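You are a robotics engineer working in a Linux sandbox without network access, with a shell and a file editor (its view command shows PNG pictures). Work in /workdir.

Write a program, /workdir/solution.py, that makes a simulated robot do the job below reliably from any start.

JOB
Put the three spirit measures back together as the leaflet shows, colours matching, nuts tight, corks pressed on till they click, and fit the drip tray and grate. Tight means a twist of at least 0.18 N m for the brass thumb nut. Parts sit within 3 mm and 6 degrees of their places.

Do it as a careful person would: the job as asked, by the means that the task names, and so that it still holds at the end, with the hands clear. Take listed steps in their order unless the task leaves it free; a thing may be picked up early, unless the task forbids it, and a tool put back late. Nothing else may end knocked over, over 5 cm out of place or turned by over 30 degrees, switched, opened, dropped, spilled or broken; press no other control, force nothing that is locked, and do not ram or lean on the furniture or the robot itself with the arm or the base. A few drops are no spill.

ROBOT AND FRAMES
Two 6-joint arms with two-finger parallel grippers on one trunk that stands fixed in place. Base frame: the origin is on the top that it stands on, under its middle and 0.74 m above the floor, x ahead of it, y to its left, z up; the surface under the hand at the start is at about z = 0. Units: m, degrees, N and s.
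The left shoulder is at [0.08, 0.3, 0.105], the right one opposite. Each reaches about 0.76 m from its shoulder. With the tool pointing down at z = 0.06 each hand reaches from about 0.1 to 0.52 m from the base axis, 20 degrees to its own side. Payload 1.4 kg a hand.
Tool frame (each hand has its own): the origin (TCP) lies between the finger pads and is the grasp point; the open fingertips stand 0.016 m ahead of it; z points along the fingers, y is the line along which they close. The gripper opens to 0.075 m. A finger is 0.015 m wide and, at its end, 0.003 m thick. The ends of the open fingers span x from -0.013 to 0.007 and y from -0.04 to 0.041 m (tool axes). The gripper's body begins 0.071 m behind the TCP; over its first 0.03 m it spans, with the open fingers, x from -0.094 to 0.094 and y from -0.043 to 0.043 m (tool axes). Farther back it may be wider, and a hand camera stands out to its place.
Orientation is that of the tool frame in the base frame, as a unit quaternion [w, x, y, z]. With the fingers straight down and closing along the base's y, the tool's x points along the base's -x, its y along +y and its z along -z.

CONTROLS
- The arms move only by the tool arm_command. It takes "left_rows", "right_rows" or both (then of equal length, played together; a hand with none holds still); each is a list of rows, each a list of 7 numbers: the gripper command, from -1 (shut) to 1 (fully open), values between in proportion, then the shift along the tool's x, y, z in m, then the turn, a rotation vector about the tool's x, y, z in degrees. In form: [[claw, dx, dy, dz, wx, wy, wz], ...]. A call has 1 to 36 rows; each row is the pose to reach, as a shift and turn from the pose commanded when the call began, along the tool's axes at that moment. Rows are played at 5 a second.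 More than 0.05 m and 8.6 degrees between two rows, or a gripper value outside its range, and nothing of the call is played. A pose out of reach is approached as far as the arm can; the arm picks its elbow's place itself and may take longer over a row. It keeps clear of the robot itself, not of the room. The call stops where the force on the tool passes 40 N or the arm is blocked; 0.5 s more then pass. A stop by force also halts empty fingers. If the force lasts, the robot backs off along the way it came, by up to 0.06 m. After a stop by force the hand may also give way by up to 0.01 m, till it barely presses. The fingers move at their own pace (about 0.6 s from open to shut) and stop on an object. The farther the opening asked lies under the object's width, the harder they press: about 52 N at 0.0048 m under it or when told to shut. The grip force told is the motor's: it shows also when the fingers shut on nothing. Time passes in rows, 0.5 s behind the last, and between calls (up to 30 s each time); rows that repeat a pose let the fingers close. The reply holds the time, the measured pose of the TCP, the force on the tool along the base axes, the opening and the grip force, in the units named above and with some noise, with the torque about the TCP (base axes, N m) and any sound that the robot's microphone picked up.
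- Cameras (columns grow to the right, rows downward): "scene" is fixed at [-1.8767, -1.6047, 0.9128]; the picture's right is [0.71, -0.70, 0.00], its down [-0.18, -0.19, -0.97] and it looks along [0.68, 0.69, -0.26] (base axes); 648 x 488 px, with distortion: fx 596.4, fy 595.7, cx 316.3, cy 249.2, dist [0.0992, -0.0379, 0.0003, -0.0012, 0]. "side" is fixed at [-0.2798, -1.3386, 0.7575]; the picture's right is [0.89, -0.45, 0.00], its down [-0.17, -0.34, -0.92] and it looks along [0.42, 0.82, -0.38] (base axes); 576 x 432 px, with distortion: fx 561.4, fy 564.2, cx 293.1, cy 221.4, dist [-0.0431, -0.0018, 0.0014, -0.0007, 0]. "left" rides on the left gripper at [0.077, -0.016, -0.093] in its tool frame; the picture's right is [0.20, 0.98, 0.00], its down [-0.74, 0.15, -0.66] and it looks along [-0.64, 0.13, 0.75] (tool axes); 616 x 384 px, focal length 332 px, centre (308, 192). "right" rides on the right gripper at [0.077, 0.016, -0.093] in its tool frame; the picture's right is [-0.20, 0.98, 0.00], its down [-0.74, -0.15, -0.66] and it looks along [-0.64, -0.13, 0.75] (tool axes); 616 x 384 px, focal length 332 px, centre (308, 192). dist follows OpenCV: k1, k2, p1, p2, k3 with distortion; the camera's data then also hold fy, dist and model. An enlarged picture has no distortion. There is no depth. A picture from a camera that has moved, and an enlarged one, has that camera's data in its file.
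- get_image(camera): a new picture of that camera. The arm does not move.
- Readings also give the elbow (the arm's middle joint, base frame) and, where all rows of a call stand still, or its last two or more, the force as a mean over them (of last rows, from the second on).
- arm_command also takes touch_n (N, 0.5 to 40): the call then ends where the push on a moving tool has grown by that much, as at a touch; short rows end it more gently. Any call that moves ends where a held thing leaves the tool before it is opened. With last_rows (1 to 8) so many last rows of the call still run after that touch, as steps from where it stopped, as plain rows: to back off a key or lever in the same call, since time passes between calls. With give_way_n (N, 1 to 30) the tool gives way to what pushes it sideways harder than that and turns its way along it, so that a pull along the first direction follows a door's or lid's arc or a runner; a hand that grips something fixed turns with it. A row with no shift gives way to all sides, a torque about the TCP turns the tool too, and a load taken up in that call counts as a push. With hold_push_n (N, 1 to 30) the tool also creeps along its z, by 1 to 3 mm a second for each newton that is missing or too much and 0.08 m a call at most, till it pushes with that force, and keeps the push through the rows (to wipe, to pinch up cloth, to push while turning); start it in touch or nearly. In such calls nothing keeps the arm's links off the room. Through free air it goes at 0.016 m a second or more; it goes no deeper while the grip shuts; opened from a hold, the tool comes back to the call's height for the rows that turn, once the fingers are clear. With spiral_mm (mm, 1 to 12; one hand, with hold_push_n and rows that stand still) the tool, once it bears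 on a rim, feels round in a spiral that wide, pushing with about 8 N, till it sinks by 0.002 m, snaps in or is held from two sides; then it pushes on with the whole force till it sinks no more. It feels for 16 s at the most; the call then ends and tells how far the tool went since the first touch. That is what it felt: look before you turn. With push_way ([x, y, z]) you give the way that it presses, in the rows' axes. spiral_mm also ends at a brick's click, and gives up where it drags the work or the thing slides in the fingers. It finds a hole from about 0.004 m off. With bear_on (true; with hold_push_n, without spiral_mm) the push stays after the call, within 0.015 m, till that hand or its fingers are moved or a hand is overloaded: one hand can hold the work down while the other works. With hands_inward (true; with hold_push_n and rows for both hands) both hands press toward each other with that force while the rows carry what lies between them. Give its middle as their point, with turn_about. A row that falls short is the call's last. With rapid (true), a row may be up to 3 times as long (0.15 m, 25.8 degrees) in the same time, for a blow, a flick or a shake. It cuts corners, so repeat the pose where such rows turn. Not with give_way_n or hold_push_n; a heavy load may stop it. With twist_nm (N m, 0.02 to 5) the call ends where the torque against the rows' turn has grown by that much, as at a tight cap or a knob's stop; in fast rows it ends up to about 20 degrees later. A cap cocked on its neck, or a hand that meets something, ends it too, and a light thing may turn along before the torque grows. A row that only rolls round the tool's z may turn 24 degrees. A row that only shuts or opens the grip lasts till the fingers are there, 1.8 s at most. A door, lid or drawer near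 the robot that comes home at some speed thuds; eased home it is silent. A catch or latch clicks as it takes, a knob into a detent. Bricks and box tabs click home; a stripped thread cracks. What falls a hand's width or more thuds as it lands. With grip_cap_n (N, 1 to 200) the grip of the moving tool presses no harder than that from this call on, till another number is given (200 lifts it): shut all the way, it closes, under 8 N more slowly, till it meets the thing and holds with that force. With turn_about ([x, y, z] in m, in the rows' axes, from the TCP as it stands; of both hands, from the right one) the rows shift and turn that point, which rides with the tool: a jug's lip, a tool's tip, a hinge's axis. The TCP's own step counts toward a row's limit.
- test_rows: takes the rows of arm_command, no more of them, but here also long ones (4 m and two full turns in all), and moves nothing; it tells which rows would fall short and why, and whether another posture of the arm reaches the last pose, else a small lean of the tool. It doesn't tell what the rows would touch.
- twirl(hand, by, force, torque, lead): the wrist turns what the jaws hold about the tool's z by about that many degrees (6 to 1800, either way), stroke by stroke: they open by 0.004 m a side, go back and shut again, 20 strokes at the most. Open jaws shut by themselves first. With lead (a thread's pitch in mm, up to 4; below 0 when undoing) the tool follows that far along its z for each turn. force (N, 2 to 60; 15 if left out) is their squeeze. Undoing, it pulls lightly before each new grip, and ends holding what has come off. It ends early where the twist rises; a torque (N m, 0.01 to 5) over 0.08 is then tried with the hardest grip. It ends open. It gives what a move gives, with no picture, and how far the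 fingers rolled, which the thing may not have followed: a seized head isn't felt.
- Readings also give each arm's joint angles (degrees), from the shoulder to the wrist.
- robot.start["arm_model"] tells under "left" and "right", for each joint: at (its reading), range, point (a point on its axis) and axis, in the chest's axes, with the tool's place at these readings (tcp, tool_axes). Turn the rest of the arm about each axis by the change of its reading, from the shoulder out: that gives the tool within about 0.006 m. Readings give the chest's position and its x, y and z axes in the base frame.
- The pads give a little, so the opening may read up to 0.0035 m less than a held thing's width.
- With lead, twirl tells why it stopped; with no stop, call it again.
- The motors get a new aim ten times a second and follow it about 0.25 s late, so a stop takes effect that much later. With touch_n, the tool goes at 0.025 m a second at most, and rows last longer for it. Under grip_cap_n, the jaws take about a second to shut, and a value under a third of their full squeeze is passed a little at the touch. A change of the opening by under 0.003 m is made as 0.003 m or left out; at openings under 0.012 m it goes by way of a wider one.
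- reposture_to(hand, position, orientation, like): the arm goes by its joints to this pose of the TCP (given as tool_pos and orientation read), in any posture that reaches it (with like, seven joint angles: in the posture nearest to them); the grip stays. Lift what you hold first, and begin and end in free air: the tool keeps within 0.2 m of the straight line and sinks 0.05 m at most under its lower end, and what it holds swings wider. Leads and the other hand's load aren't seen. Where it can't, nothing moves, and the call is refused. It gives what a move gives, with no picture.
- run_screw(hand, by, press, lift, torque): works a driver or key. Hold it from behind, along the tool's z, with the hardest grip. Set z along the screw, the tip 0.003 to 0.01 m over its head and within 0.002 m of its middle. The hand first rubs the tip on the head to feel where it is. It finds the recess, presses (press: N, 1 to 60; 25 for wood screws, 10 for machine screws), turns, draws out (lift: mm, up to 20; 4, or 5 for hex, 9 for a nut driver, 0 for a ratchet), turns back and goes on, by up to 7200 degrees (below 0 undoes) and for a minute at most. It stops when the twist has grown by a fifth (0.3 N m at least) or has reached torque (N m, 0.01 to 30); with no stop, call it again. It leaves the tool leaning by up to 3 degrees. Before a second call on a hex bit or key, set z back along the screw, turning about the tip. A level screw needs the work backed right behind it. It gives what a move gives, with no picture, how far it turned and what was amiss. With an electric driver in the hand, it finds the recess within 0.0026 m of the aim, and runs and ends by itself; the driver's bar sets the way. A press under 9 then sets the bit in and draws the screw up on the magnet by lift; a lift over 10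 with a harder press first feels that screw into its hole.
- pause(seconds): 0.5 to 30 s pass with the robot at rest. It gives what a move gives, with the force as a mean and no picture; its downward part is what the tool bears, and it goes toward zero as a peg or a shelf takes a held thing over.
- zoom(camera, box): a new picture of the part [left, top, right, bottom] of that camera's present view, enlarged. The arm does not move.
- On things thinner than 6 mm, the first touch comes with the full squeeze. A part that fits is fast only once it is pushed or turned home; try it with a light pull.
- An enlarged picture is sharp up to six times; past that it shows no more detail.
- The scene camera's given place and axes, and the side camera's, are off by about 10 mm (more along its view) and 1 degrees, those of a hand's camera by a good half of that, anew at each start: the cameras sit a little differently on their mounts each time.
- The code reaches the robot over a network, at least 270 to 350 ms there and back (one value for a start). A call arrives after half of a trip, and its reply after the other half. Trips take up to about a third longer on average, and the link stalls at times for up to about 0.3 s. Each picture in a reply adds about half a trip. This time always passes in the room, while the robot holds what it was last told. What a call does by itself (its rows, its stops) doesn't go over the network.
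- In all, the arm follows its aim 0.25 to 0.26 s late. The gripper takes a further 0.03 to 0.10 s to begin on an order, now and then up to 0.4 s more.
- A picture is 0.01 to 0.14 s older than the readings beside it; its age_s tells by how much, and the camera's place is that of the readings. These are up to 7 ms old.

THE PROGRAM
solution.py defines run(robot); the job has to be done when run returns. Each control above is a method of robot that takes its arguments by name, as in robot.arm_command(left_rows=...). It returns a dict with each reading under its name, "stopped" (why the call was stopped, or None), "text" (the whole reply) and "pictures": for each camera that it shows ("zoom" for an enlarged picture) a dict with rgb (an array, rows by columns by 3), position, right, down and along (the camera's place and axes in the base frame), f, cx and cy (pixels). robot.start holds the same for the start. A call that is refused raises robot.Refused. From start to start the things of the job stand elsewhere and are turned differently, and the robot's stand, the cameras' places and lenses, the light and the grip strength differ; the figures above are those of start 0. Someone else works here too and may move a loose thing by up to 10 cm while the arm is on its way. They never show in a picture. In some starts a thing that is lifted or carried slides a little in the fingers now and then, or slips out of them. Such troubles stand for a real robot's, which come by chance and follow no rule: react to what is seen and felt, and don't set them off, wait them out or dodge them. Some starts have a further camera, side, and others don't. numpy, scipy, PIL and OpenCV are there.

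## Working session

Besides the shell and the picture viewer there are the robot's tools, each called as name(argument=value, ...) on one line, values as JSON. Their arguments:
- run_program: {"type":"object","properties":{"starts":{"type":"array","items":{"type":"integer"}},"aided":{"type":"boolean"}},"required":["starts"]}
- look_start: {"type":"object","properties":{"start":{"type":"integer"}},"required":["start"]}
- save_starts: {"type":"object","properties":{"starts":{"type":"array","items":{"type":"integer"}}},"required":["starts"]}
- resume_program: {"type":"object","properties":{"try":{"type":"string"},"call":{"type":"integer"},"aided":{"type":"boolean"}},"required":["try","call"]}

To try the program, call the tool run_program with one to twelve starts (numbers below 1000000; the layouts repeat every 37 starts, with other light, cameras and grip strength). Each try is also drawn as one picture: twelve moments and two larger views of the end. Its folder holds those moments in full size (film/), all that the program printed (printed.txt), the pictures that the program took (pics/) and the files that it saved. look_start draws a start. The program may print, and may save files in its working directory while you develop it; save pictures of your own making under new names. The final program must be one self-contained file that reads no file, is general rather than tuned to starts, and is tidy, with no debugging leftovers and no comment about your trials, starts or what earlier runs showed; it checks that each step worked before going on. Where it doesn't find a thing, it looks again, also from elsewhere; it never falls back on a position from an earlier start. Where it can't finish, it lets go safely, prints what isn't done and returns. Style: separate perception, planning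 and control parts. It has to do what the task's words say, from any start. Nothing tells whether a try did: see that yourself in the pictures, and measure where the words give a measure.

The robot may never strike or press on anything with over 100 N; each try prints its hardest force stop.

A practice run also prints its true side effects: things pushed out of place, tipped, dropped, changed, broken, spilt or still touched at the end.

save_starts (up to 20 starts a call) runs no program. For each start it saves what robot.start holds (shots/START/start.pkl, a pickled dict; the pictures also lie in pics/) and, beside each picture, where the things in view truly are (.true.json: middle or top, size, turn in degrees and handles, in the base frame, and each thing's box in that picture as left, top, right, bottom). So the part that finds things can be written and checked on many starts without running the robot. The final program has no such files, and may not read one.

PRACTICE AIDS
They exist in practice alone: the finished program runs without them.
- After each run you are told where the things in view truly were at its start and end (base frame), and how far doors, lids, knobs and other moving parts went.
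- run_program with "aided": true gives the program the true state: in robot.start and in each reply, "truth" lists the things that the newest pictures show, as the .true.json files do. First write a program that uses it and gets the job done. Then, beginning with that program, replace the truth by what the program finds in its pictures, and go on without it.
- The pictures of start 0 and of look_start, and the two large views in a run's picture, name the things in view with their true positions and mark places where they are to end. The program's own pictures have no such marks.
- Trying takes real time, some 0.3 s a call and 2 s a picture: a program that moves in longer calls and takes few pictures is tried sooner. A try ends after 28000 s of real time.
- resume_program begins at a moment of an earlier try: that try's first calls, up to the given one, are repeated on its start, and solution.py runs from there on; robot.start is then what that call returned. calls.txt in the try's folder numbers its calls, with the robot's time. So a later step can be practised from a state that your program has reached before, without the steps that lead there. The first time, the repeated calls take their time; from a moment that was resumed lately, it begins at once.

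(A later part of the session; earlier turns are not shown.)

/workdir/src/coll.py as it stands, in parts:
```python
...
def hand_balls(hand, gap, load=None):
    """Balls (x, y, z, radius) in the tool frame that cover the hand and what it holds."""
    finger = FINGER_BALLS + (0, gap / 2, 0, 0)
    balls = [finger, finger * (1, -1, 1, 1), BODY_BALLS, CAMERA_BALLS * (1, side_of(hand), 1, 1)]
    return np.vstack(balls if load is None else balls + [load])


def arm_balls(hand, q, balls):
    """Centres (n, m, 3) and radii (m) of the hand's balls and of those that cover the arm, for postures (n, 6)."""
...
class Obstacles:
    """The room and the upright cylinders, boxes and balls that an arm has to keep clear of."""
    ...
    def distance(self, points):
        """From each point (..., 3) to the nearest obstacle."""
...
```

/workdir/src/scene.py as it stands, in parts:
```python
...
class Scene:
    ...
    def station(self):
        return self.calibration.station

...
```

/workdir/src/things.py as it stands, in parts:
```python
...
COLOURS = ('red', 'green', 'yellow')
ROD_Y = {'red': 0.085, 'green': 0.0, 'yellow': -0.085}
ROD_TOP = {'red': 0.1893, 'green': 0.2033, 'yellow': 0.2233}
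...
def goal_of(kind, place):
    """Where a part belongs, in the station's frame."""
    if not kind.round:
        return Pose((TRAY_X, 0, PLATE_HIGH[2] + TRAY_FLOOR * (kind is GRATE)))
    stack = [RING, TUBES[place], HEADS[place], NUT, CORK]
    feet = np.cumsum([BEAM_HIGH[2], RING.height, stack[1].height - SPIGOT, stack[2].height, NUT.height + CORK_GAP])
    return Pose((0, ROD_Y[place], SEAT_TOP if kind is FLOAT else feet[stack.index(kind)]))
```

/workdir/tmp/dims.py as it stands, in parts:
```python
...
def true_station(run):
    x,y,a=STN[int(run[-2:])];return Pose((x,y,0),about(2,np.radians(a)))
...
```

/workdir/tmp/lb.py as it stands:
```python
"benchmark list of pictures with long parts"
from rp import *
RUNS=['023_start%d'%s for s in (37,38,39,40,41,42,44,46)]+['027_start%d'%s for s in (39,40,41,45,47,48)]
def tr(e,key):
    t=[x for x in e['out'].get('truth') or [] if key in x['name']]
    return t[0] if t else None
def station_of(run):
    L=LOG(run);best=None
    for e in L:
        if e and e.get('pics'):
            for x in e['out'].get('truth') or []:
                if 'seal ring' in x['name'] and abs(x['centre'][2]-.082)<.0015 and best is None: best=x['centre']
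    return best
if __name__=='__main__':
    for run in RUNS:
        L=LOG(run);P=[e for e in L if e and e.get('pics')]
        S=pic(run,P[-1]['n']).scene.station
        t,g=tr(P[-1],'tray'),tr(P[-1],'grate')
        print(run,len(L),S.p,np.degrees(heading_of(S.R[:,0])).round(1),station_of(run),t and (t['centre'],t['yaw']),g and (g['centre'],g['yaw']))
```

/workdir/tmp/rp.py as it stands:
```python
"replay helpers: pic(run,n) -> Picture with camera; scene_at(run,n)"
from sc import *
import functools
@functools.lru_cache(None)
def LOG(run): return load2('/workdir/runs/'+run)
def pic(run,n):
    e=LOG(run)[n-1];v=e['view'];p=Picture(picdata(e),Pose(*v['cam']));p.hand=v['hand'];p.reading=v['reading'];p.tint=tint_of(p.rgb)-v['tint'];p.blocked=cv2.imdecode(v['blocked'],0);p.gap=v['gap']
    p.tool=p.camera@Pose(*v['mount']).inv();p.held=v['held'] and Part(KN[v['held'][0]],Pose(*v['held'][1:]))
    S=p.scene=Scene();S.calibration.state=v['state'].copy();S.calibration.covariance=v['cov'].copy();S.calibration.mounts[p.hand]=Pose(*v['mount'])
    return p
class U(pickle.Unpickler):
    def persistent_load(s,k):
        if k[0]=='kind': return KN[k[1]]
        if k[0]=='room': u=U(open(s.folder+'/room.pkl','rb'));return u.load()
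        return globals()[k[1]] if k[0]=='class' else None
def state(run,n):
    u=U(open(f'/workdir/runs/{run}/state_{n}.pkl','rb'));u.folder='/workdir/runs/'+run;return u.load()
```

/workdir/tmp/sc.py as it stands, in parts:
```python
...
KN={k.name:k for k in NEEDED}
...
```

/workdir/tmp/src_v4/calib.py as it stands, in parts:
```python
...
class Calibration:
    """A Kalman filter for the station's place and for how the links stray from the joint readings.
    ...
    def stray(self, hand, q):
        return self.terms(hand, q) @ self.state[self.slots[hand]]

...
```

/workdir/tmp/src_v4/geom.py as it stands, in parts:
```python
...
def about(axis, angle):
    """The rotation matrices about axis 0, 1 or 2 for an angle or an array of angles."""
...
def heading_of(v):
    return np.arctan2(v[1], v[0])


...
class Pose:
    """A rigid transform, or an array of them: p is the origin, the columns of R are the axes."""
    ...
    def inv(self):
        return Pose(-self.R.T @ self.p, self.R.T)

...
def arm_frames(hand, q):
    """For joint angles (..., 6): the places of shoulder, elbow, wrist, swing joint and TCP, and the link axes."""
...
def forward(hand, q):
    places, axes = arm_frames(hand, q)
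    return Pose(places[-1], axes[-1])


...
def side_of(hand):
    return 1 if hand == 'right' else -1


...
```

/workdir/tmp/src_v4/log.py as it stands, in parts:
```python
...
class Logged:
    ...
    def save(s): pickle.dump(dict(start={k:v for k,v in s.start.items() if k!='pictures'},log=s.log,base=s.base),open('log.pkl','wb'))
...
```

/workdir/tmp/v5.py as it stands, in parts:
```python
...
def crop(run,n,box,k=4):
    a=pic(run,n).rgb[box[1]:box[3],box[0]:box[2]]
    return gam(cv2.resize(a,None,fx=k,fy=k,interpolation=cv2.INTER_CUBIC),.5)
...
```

View /workdir/runs/028_start40/film.png

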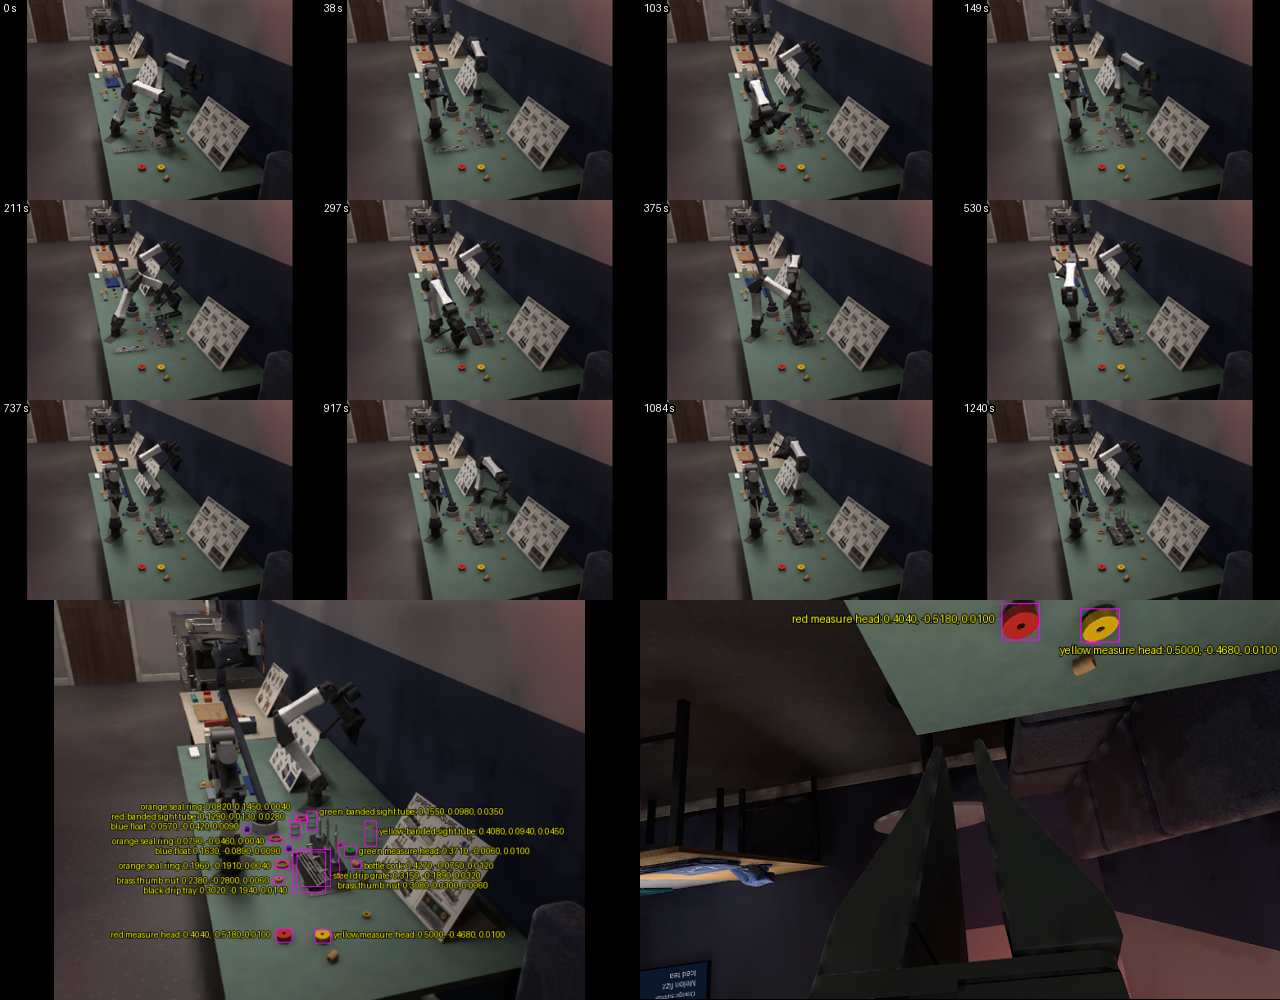

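```bash
cd /workdir; grep -n -B12 -A3 "leant" runs/028_start47/notes.txt | grep -v "station \|loose" | cut -c1-140 | head -80; grep -B6 -A3 "leant" runs/027_start48/notes.txt | grep -v "station \|loose" | cut -c1-140
```

```text
265- 504 check tray front [2.9 4.6 5.2] [3.6 0.5 1.5] 0.6
266- 505 view right 0.65 2.2
268- 509 check tray front [3.2 3.8 5. ] [3.9 0.3 1. ] 0.55
269- 509 retake tray right 2.52 30.0
270- 512 take tray right [-2.4  3.2  1.1] 0.7
271- 517 gripped 0.0019 50.3 [-0.85  -0.071  0.372]
272- 519   held tray [ 0.54   0.136 -0.646] [ 0.183 -0.04   0.165] 0.51 160 gap 0.0019
273- 521   held tray [-1.1  0.1  1.7] [-0.4 -4.  -0.1] 0.54 154 gap 0.0019
275- 527 enter 4.1 [0.706 0.328 0.462] [ 0.194 -0.309 -0.094]
276- 529   landed -0.4 [-1.9 -2.2 10.4]
277: 530   # the right forearm leant on something, up to 7 N
278- 530   nestled [4.1 1.2 1.4] [-3.6  0.3  5.1]
279- 531   held tray [-1.1  0.6  0.2] [ 0.2 -9.5 -1.9] 0.52 142 gap 0.0022
281- 531   seated [2.3 2.2 9.8] [ 3.1 19.8  5.3]
282: 532   # the right forearm leant on something, up to 13 N
283- 533   held tray [ 0.452 -0.312 -0.359] [ 0.4 -7.9 -1.6] 0.5 148 gap 0.0019
285: 534   # the right forearm leant on something, up to 13 N
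286: 535   # the right forearm leant on something, up to 18 N
287: 536   # the right forearm leant on something, up to 22 N
288: 537   # the right forearm leant on something, up to 22 N
289: 538   # the right forearm leant on something, up to 22 N
290: 539   # the right forearm leant on something, up to 24 N
291- 539 enter 4.1 [-4.1 -2.7 -1.5] [-0.118  0.945 -0.002]
292: 540   # the right forearm leant on something, up to 24 N
293- 541   landed 5.1 [-3.8 -3.6 18.6]
294: 542   # the right forearm leant on something, up to 20 N
295- 542   nestled [-0.6 -0.2  3.6] [-6.8 -0.3 -0.7]
296- 543   held tray [ 1.6  0.1 -1.2] [-0.3 -7.7 -0.2] 0.59 151 gap 0.0019
298- 543   seated [ 1.7 -1.8  2.1] [2.4 5.6 1.8]
299: 544   # the right forearm leant on something, up to 21 N
300: 545   # the right forearm leant on something, up to 22 N
301: 546   # the right forearm leant on something, up to 22 N
302- 548 view right 0.65 1.8
304- 553 view right -0.65 1.4
 210   down 0.0 at 7.7 [0.698 0.203] [-1.2  0.7 11.3]
 211   stirred 4.8 [-0.992 -0.688] [-2.4 -2.1  7.3]
 212 watch inf
 213   held grate [-0.285  0.074 -0.365] [  0.1 -13.7   0.6] 0.84 423 gap 0.0213
 217 enter 4.3 [-15.3 -10.2   3.6] [-2.2  3.1  1.2]
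 218   # the right forearm leant on something, up to 12 N
 218   down 0.0 at 11.3 [-17.6 -10.2] [-2.8  0.2 13.3]
 219   # the right forearm leant on something, up to 12 N
 219   stirred 10.6 [-17.4  -9.6] [-4.5 -4.3  8.5]
 220 watch inf
 221   held grate [8.2 0.7 5.1] [  0.4 -44.2   0.3] 0.57 456 gap 0.0213
```

```bash
cd /workdir/tmp; cat sc.py | head -30; cat > ln.py <<'E'
from rp import *
for run,rng in (('028_start40',list(range(120,131))+list(range(156,224))),('028_start47',range(524,548)),('027_start48',range(208,222))):
    L=LOG(run);print(run)
    for n in rng:
        e=L[n-1];o=e.get('out',{})
        if 'right_joint angles' in o and e['name']=='arm_command':
            t=o['text'];l=[x for x in t.split('\n') if 'leant' in x]
            print(n,np.round(o['right_joint angles'],1),np.round(o['right_tool_pos'],3),l[0][-8:] if l else '')
E
python3 ln.py | awk 'NR<75 || /02[78]_/ || NR>95'
```

```text
import sys;sys.path.insert(0,'/workdir');sys.path.insert(0,'/workdir/tmp')
from devlib import *
globals().update(libs())
KN={k.name:k for k in NEEDED}
def scenes():
    for run,d in pickle.load(open('/workdir/tmp/scenes.pkl','rb')).items():
        S=Scene();S.calibration.state[:3]=d['station'];S.loose=[Part(KN[n],Pose(p,R),t) for n,p,R,t in d['loose'] if t>.23]
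        R=S.room=Room.__new__(Room);R.field=d['field'];R.height=d['height'];R.ground=Ground.__new__(Ground);R.ground.__dict__.update(d['ground']);R.ground.frame=Pose(*d['frame'])
        W=Fitter.__new__(Fitter);W.scene=S
        yield run[-7:],S,W
028_start40
120 [ 21.6  -5.    0.  133.2  37.9 123.1  59.6] [ 0.325 -0.258  0.032] 
121 [ 21.9  -5.    0.  133.1  38.2 123.3  59.7] [ 0.324 -0.258  0.032] 
122 [ 22.   -5.    0.  133.   38.2 123.5  59.7] [ 0.324 -0.258  0.032] 
123 [ 22.2  -5.    0.  132.9  38.4 123.6  60.2] [ 0.324 -0.258  0.033] 
124 [ 22.   -5.1   0.  132.9  38.4 123.5  60.1] [ 0.324 -0.258  0.033] 
125 [ 21.6  -8.4   0.  136.9  33.8 123.1  60.2] [ 0.324 -0.258  0.031] 
126 [ 21.5  -7.5   0.  137.7  32.1 122.8  59.9] [ 0.324 -0.258  0.024] 
127 [ 22.6  -4.8   0.  135.2  34.5 124.9  59.6] [ 0.327 -0.258  0.025] p to 6 N
129 [ 22.3  -4.6   0.  134.9  34.9 124.8  59.5] [ 0.327 -0.259  0.025] p to 5 N
130 [ 22.3  -4.6   0.  134.9  34.4 124.8  59.5] [ 0.328 -0.259  0.025] 
157 [ 18.9  -3.7   0.  110.9  63.4 108.8  59.6] [ 0.324 -0.228  0.109] 
159 [ 14.7   1.2   0.  116.3  55.5 102.1  55.8] [ 0.327 -0.229  0.064] p to 5 N
161 [ 14.8   1.    0.  116.7  54.8 102.4  56.2] [ 0.328 -0.23   0.063] p to 8 N
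162 [ 14.8   0.5   0.  117.6  53.6 102.9  56.3] [ 0.329 -0.23   0.061] p to 9 N
163 [ 14.9   0.5   0.  117.6  53.9 102.9  56.9] [ 0.328 -0.23   0.061] p to 7 N
164 [ 14.8   0.5   0.  117.6  54.1 103.2  56.8] [ 0.327 -0.231  0.061] p to 7 N
165 [ 15.1   0.4   0.  117.6  54.6 103.2  56.7] [ 0.324 -0.231  0.062] p to 8 N
166 [ 15.5   2.4   0.  114.5  56.9 104.   57.5] [ 0.33  -0.229  0.066]  to 10 N
167 [ 15.6   2.4   0.  114.6  56.9 103.9  57.5] [ 0.33  -0.229  0.066] p to 7 N
169 [ 15.6   2.3   0.  114.8  56.5 104.2  57.3] [ 0.331 -0.23   0.065]  to 11 N
170 [ 15.8   1.9   0.  115.6  55.4 104.6  57.4] [ 0.331 -0.229  0.064]  to 17 N
171 [ 15.9   1.7   0.  116.   55.  104.6  57.5] [ 0.331 -0.229  0.063]  to 21 N
172 [ 16.    1.7   0.  116.   54.9 104.5  57.4] [ 0.331 -0.228  0.063]  to 20 N
173 [ 16.1   2.1   0.  116.1  54.7 104.5  57.5] [ 0.331 -0.228  0.06 ]  to 24 N
174 [ 16.1   2.3   0.  116.1  54.7 104.5  57.5] [ 0.331 -0.228  0.06 ]  to 26 N
175 [ 15.9   1.6   0.  116.3  54.4 105.   56.7] [ 0.332 -0.23   0.062]  to 26 N
176 [ 16.4   1.8   0.  117.3  50.1 103.6  57.3] [ 0.343 -0.22   0.058]  to 25 N
177 [ 16.3   2.5   0.  115.3  54.2 103.4  57.5] [ 0.336 -0.222  0.062]  to 10 N
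179 [ 17.    2.5   0.  115.7  53.8 105.1  58.4] [ 0.336 -0.223  0.061] p to 4 N
180 [ 17.3   2.3   0.  116.2  53.4 105.1  58.4] [ 0.335 -0.222  0.059] p to 6 N
181 [ 17.3   2.3   0.  116.3  53.2 105.1  58.5] [ 0.335 -0.222  0.059] p to 7 N
182 [ 17.7   2.3   0.  116.6  53.8 104.8  58.5] [ 0.331 -0.22   0.058]  to 11 N
183 [ 17.6   2.2   0.  116.8  53.7 104.7  58.4] [ 0.33  -0.221  0.057] p to 6 N
184 [ 17.6   2.2   0.  116.8  53.8 104.8  58.4] [ 0.33  -0.221  0.057] p to 7 N
185 [ 17.4   2.2   0.  117.3  51.6 104.3  57.7] [ 0.336 -0.219  0.055]  to 10 N
186 [ 17.7   2.4   0.  117.7  49.9 104.4  58. ] [ 0.34  -0.216  0.053]  to 13 N
187 [ 17.2   2.6   0.  115.8  54.3 104.7  58.2] [ 0.333 -0.222  0.06 ] p to 7 N
188 [ 17.2   2.6   0.  115.8  54.4 104.7  58.2] [ 0.333 -0.222  0.06 ] 
192 [ 17.2   2.6   0.  115.8  54.3 104.3  58. ] [ 0.333 -0.221  0.06 ] p to 6 N
193 [ 17.1   2.5   0.  116.2  53.4 104.2  58. ] [ 0.334 -0.22   0.058] p to 7 N
194 [ 17.1   2.5   0.  116.2  53.6 104.5  58.2] [ 0.334 -0.221  0.058] p to 8 N
195 [ 17.1   2.5   0.  116.3  53.6 104.7  58.2] [ 0.334 -0.222  0.058] p to 9 N
196 [ 17.1   2.5   0.  116.3  53.7 104.6  58.1] [ 0.333 -0.222  0.058]  to 10 N
197 [ 17.1   2.5   0.  116.3  53.7 104.5  58.2] [ 0.333 -0.222  0.058]  to 11 N
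198 [ 17.2   2.3   0.  117.4  50.  104.3  57.7] [ 0.342 -0.218  0.055]  to 13 N
199 [ 17.3   2.5   0.  117.5  49.3 104.3  58. ] [ 0.344 -0.217  0.054]  to 14 N
200 [ 17.    2.8   0.  115.4  54.3 104.5  58. ] [ 0.335 -0.222  0.06 ] p to 7 N
203 [ 17.    2.8   0.  115.5  54.1 104.2  57.7] [ 0.335 -0.221  0.06 ] p to 6 N
204 [ 17.    2.7   0.  115.8  53.6 104.3  57.7] [ 0.335 -0.221  0.059] p to 8 N
205 [ 16.9   2.8   0.  115.8  53.8 104.2  57.7] [ 0.335 -0.221  0.059]  to 10 N
206 [ 16.9   2.7   0.  116.   53.6 104.3  57.7] [ 0.335 -0.221  0.059]  to 11 N
207 [ 16.9   2.7   0.  116.   53.6 104.3  57.6] [ 0.334 -0.222  0.058]  to 13 N
208 [ 16.9   2.7   0.  116.   53.7 104.4  57.7] [ 0.334 -0.222  0.058]  to 14 N
209 [ 17.1   2.5   0.  117.   50.2 104.2  57.8] [ 0.343 -0.218  0.056]  to 14 N
210 [ 17.3   2.7   0.  117.2  49.  104.1  57.8] [ 0.346 -0.215  0.054]  to 15 N
211 [ 17.    3.1   0.  115.   54.7 104.5  57.9] [ 0.335 -0.222  0.061] p to 7 N
214 [ 17.    2.5   0.  116.2  52.8 104.6  57.9] [ 0.338 -0.222  0.059] 
215 [ 16.8   2.1   0.  116.6  52.8 104.8  58.1] [ 0.336 -0.223  0.059] p to 8 N
216 [ 16.8   2.1   0.  116.6  53.1 104.8  58.1] [ 0.334 -0.223  0.058] p to 7 N
217 [ 16.8   2.1   0.  116.7  53.  104.8  58. ] [ 0.334 -0.223  0.058] p to 8 N
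218 [ 16.8   2.1   0.  116.7  53.  104.7  57.9] [ 0.334 -0.223  0.058] p to 9 N
219 [ 16.8   2.1   0.  116.7  53.1 104.7  58. ] [ 0.334 -0.223  0.058]  to 10 N
220 [ 16.9   2.    0.  117.7  49.6 104.6  58.4] [ 0.344 -0.22   0.055]  to 12 N
221 [ 17.3   2.4   0.  117.7  48.8 104.3  57.6] [ 0.345 -0.217  0.053]  to 14 N
222 [ 17.3   2.3   0.  117.7  48.6 104.3  57.5] [ 0.346 -0.216  0.054] p to 7 N
223 [ 17.3   2.3   0.  117.7  48.6 104.3  57.5] [ 0.346 -0.216  0.054] 
028_start47
524 [ 10.8 -17.4   0.  138.9  51.4  63.1 -79.1] [ 0.253 -0.226  0.039] 
525 [ 11.  -17.7   0.  138.9  51.4  63.5 -79.1] [ 0.252 -0.226  0.039] 
526 [ 10.9 -17.7   0.  138.9  51.4  63.5 -79.1] [ 0.252 -0.227  0.04 ] 
527 [ 10.8 -17.6   0.  139.   51.5  63.5 -79.1] [ 0.252 -0.227  0.039] 
528 [ 13.2 -22.6   0.  142.5  46.9  65.8 -76.3] [ 0.254 -0.224  0.04 ] 
529 [ 13.  -22.1   0.  144.   44.7  65.6 -76.2] [ 0.255 -0.225  0.032] 
027_start48
214 [ 52.2   8.6   0.  111.4  58.1  89.7  48.5] [ 0.205 -0.058  0.054] 
215 [ 52.    8.8   0.  111.3  58.1  89.7  48.5] [ 0.206 -0.058  0.054] 
216 [ 52.    9.2   0.  110.9  58.6  89.7  48.5] [ 0.206 -0.058  0.054] 
217 [ 52.    9.2   0.  110.9  58.5  89.9  48.7] [ 0.207 -0.058  0.053] 
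218 [ 51.9   8.9   0.  111.5  58.1  89.1  48.4] [ 0.204 -0.058  0.053]  to 12 N
219 [ 51.9   8.7   0.  111.8  57.6  89.   48.4] [ 0.205 -0.057  0.052]  to 12 N
220 [ 52.    9.    0.  111.3  58.4  89.3  48.5] [ 0.205 -0.058  0.054] 
```

```bash
cd /workdir; python3 -c "
from PIL import Image
im=Image.open('runs/028_start40/film/06_375s.png');print(im.size)
import numpy as np
w,h=im.size
c=im.crop((int(w*.25),int(h*.25),int(w*.65),int(h*.8))).resize((1000,1030),Image.LANCZOS)
Image.fromarray(((np.asarray(c.convert('RGB'))/255.)**.55*255).astype('uint8')).save('tmp/m.png')"
```

```text
(640, 400)
```

View /workdir/tmp/m.png

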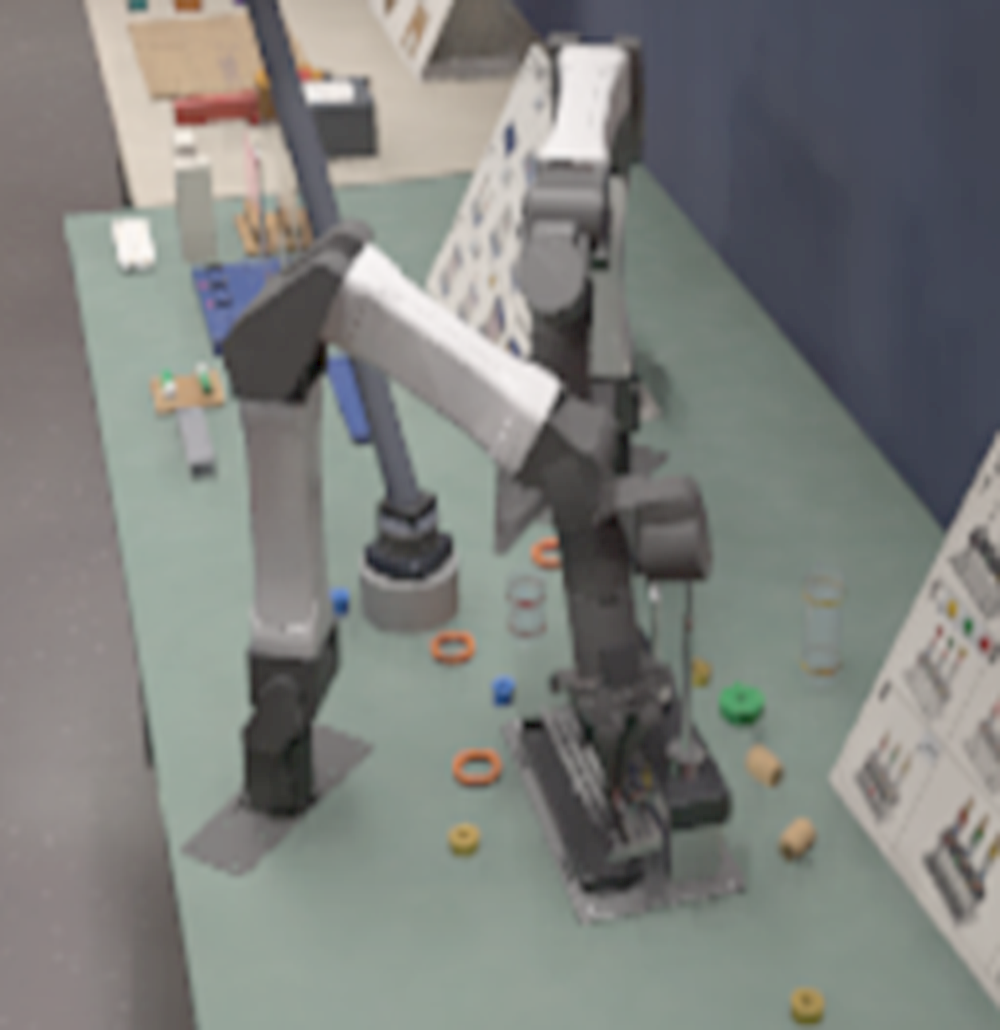

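```bash
cd /workdir/tmp; cat > ln.py <<'E'
from rp import *
from dims import true_station
def qof(o,hand='right'):
    yaw,sh,_,el,pi,sw,ro=np.radians(o[hand+'_joint angles']);s=side_of(hand)
    return np.array([s*yaw,sh,el-np.pi/2,pi,s*(np.pi/2-sw),s*ro])
for run,rng in (('028_start40',[124,126,127,129,130,157,159,163,166,174,176,188,199,214,223]),('028_start47',range(527,547)),('027_start48',range(216,221))):
    L=LOG(run);print(run)
    for n in rng:
        e=L[n-1];o=e.get('out',{})
        if 'right_joint angles' in o and e['name']=='arm_command':
            v=[x for x in L[:n] if x and 'view' in x][-1]['view']
            C=Calibration();C.state=v['state'].copy();r=qof(o);q=r+C.stray('right',r)
            places,axes=arm_frames('right',q)
            l=[x for x in o['text'].split('\n') if 'leant' in x]
            tops=np.array([C.station@(0,y,ROD_TOP[c]) for c,y in ROD_Y.items()])
            loc=(tops-places[3])@axes[3];k=np.linalg.norm(loc,axis=1).argmin()
            cen,rad=arm_balls('right',q[None],hand_balls('right',0.003))
            O=Obstacles();O.posts=[(*t[:2],.004,t[2]) for t in tops];d=O.distance(cen[0])-rad
            print(n,np.degrees(q).round(),COLOURS[k],(loc[k]*1000).round(),'tool',(((tops[k]-places[4])@axes[4])*1000).round(),'gap',(d.min()*1000).round(1),d.argmin()-len(d),l[0][-5:] if l else '')
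E
python3 ln.py
```

```text
028_start40
124 [ 24.  -5.  42.  37. -35.  63.] green [17. 31. 89.] tool [ -52.   95. -170.] gap 8.8 -1 
126 [ 23.  -8.  47.  31. -34.  63.] green [ 18.  34. 100.] tool [ -55.  106. -171.] gap 19.1 -1 
127 [ 24.  -5.  45.  33. -36.  63.] green [10. 27. 93.] tool [ -61.   96. -174.] gap 8.0 -1 o 6 N
129 [ 24.  -4.  44.  33. -36.  63.] green [ 9. 29. 92.] tool [ -61.   95. -176.] gap 7.9 -1 o 5 N
130 [ 24.  -4.  44.  33. -36.  63.] green [10. 29. 92.] tool [ -60.   95. -175.] gap 7.5 -1 
157 [ 20.  -4.  21.  62. -20.  63.] green [90. 50. 49.] tool [  2.  80. -98.] gap 33.1 -20 
159 [ 16.   1.  26.  54. -13.  59.] yellow [28.  1. 87.] tool [ -83.   78. -140.] gap 3.1 -1 o 5 N
163 [ 17.   0.  27.  52. -14.  60.] yellow [28. -2. 90.] tool [ -85.   81. -139.] gap 5.2 -1 o 7 N
166 [ 17.   2.  24.  55. -15.  61.] yellow [28. -6. 83.] tool [ -83.   73. -138.] gap 0.7 -1  10 N
174 [ 18.   2.  26.  53. -16.  61.] green [37. 64. 42.] tool [  -2.   71. -147.] gap -0.0 -1  26 N
176 [ 18.   2.  27.  48. -15.  61.] green [38. 62. 38.] tool [  -2.   67. -145.] gap 0.5 -1  25 N
188 [ 19.   2.  26.  53. -16.  62.] green [38. 58. 41.] tool [  -5.   68. -146.] gap 1.0 -1 
199 [ 19.   2.  27.  47. -15.  61.] green [34. 56. 38.] tool [  -7.   64. -149.] gap -0.5 -1  14 N
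214 [ 19.   2.  26.  51. -16.  61.] green [37. 57. 40.] tool [  -6.   66. -146.] gap 1.2 -1 
223 [ 19.   2.  28.  47. -15.  61.] green [34. 55. 38.] tool [  -8.   63. -148.] gap 0.6 -1 
028_start47
527 [  9. -19.  50.  53.  26. -79.] yellow [ -9.  15. 103.] tool [ -80.  -98. -168.] gap 9.2 -1 
528 [ 11. -24.  54.  49.  24. -76.] yellow [  4.   3. 116.] tool [ -72. -112. -162.] gap 20.1 -1 
529 [ 11. -23.  55.  46.  24. -76.] yellow [ -3.   4. 117.] tool [ -76. -113. -168.] gap 20.4 -1 
530 [ 10. -18.  51.  50.  25. -78.] yellow [-12.   8. 103.] tool [ -76.  -98. -173.] gap 6.8 -1 o 7 N
532 [ 12. -17.  48.  56.  22. -73.] yellow [-10.  -2.  99.] tool [ -75.  -94. -176.] gap 3.6 -1  13 N
534 [ 12. -17.  48.  55.  22. -73.] yellow [-9. -1. 99.] tool [ -75.  -94. -175.] gap 3.3 -1  13 N
535 [ 12. -17.  48.  55.  22. -74.] yellow [-10.  -2.  99.] tool [ -74.  -94. -176.] gap 3.0 -1  18 N
536 [ 12. -17.  49.  55.  22. -74.] yellow [-10.  -2.  99.] tool [ -73.  -94. -176.] gap 3.0 -1  22 N
537 [ 12. -17.  49.  55.  22. -74.] yellow [-10.  -2.  99.] tool [ -73.  -94. -177.] gap 3.0 -1  22 N
538 [ 12. -17.  49.  54.  22. -74.] yellow [-11.  -2.  99.] tool [ -73.  -95. -177.] gap 3.0 -1  22 N
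539 [ 12. -17.  49.  54.  22. -74.] yellow [-12.  -2.  98.] tool [ -73.  -94. -178.] gap 2.2 -1  24 N
540 [ 15. -22.  52.  50.  20. -71.] yellow [  1. -17. 110.] tool [ -64. -109. -171.] gap 16.5 -1  24 N
541 [ 15. -22.  53.  50.  20. -71.] yellow [  1. -17. 111.] tool [ -65. -110. -172.] gap 18.1 -1 
542 [ 14. -18.  50.  52.  20. -73.] yellow [ -9. -13. 100.] tool [ -65.  -98. -179.] gap 5.7 -1  20 N
544 [ 14. -18.  50.  52.  20. -73.] yellow [-10. -12. 100.] tool [ -65.  -98. -180.] gap 4.9 -1  21 N
545 [ 14. -18.  50.  52.  20. -74.] yellow [-12. -11. 100.] tool [ -66.  -97. -181.] gap 4.5 -1  22 N
546 [ 14. -18.  50.  52.  20. -74.] yellow [ -8. -11. 100.] tool [ -64.  -98. -178.] gap 5.5 -1  22 N
027_start48
216 [53. 10. 21. 60. -0. 49.] green [ 12. -60.  -5.] tool [ -86.  -43. -154.] gap -10.1 -1 
217 [53. 10. 21. 60. -0. 50.] green [ 12. -60.  -5.] tool [ -86.  -43. -153.] gap -10.0 -1 
218 [53. 10. 22. 60.  0. 49.] green [ 11. -59.  -3.] tool [ -87.  -41. -155.] gap -10.6 -1  12 N
219 [53.  9. 22. 59.  0. 49.] green [ 11. -59.  -3.] tool [ -87.  -41. -156.] gap -10.4 -1  12 N
220 [53. 10. 22. 60.  0. 49.] green [ 12. -60.  -4.] tool [ -87.  -42. -155.] gap -10.4 -1 
```

```bash
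cd /workdir/tmp; sed -i 's/^STN={/STN={49:(.345,-.05,0),50:(.345,.15,0),/' dims.py; cat > nt.py <<'E'
from rp import *
from dims import true_station,true_pose,tr
import re
for run in sys.argv[1:]:
    L=LOG(run);print('=====',run);ST=true_station(run)
    notes=open(f'/workdir/runs/{run}/notes.txt').read().split('\n')
    for l in notes:
        m=re.match(r' *(\d+) +(enter|landed|nestled|seated|held|move|retake|TROUBLE|gripped)',l)
        if not m: continue
        n=int(m[1]);w=m[2]
        if w=='held':
            e=L[n-1];v=e['view'];name=v['held'][0]
            t=tr(e,name)
            if not t: continue
            K=KN[name];c=ST.inv()@np.array(t['centre'])-goal_of(K,'front')@K.middle
            if np.linalg.norm(c)>.04: continue
            nx=[x for x in L[n:n+12] if x and 'view' in x and x['view']['held']]
            s=''
            if nx:
                h=nx[0]['view'];v2=e['view'];S=Pose((*h['state'][:2],0),about(2,h['state'][2]));C=Calibration();C.state=h['state'].copy()
                q=v2['reading']+C.stray(v2['hand'],v2['reading']);P=S.inv()@forward(v2['hand'],q)@Pose(*h['held'][1:])
                s='bel %s tilt %.1f'%(((P@K.middle-goal_of(K,'front')@K.middle)*1000).round(1),np.degrees(np.arccos(P.R[2,2])))
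                s+=' n=%s'%(np.degrees(P.R[:2,2]).round(1))
            print(n,'    true',(c*1000).round(1),'yaw %.1f'%((t['yaw']-np.degrees(heading_of(ST.R[:,0])))%180-90),'tilt',t['tilt'],s)
        else: print(l[:110])
E
python3 nt.py 028_start39 028_start45 028_start47 2>&1 | grep -v "gripped" | head -230
```

```text
Traceback (most recent call last):
  File "/workdir/tmp/nt.py", line 1, in <module>
    from rp import *
  File "/workdir/tmp/rp.py", line 2, in <module>
    from sc import *
  File "/workdir/tmp/sc.py", line 3, in <module>
    globals().update(libs())
                     ~~~~^^
  File "/workdir/devlib.py", line 45, in libs
    for f in names.split(): exec(compile(open(f'/workdir/src/{f}.py').read(),f'/workdir/src/{f}.py','exec'),ns)
                            ~~~~^^^^^^^^^^^^^^^^^^^^^^^^^^^^^^^^^^^^^^^^^^^^^^^^^^^^^^^^^^^^^^^^^^^^^^^^^^^^^^^
  File "/workdir/src/head.py", line 7, in <module>
    from scipy import ndimage
  File "/workdir/tmp/nt.py", line 4, in <module>
    for run in sys.argv[1:]:
               ^^^
NameError: name 'sys' is not defined. Did you forget to import 'sys'?
```

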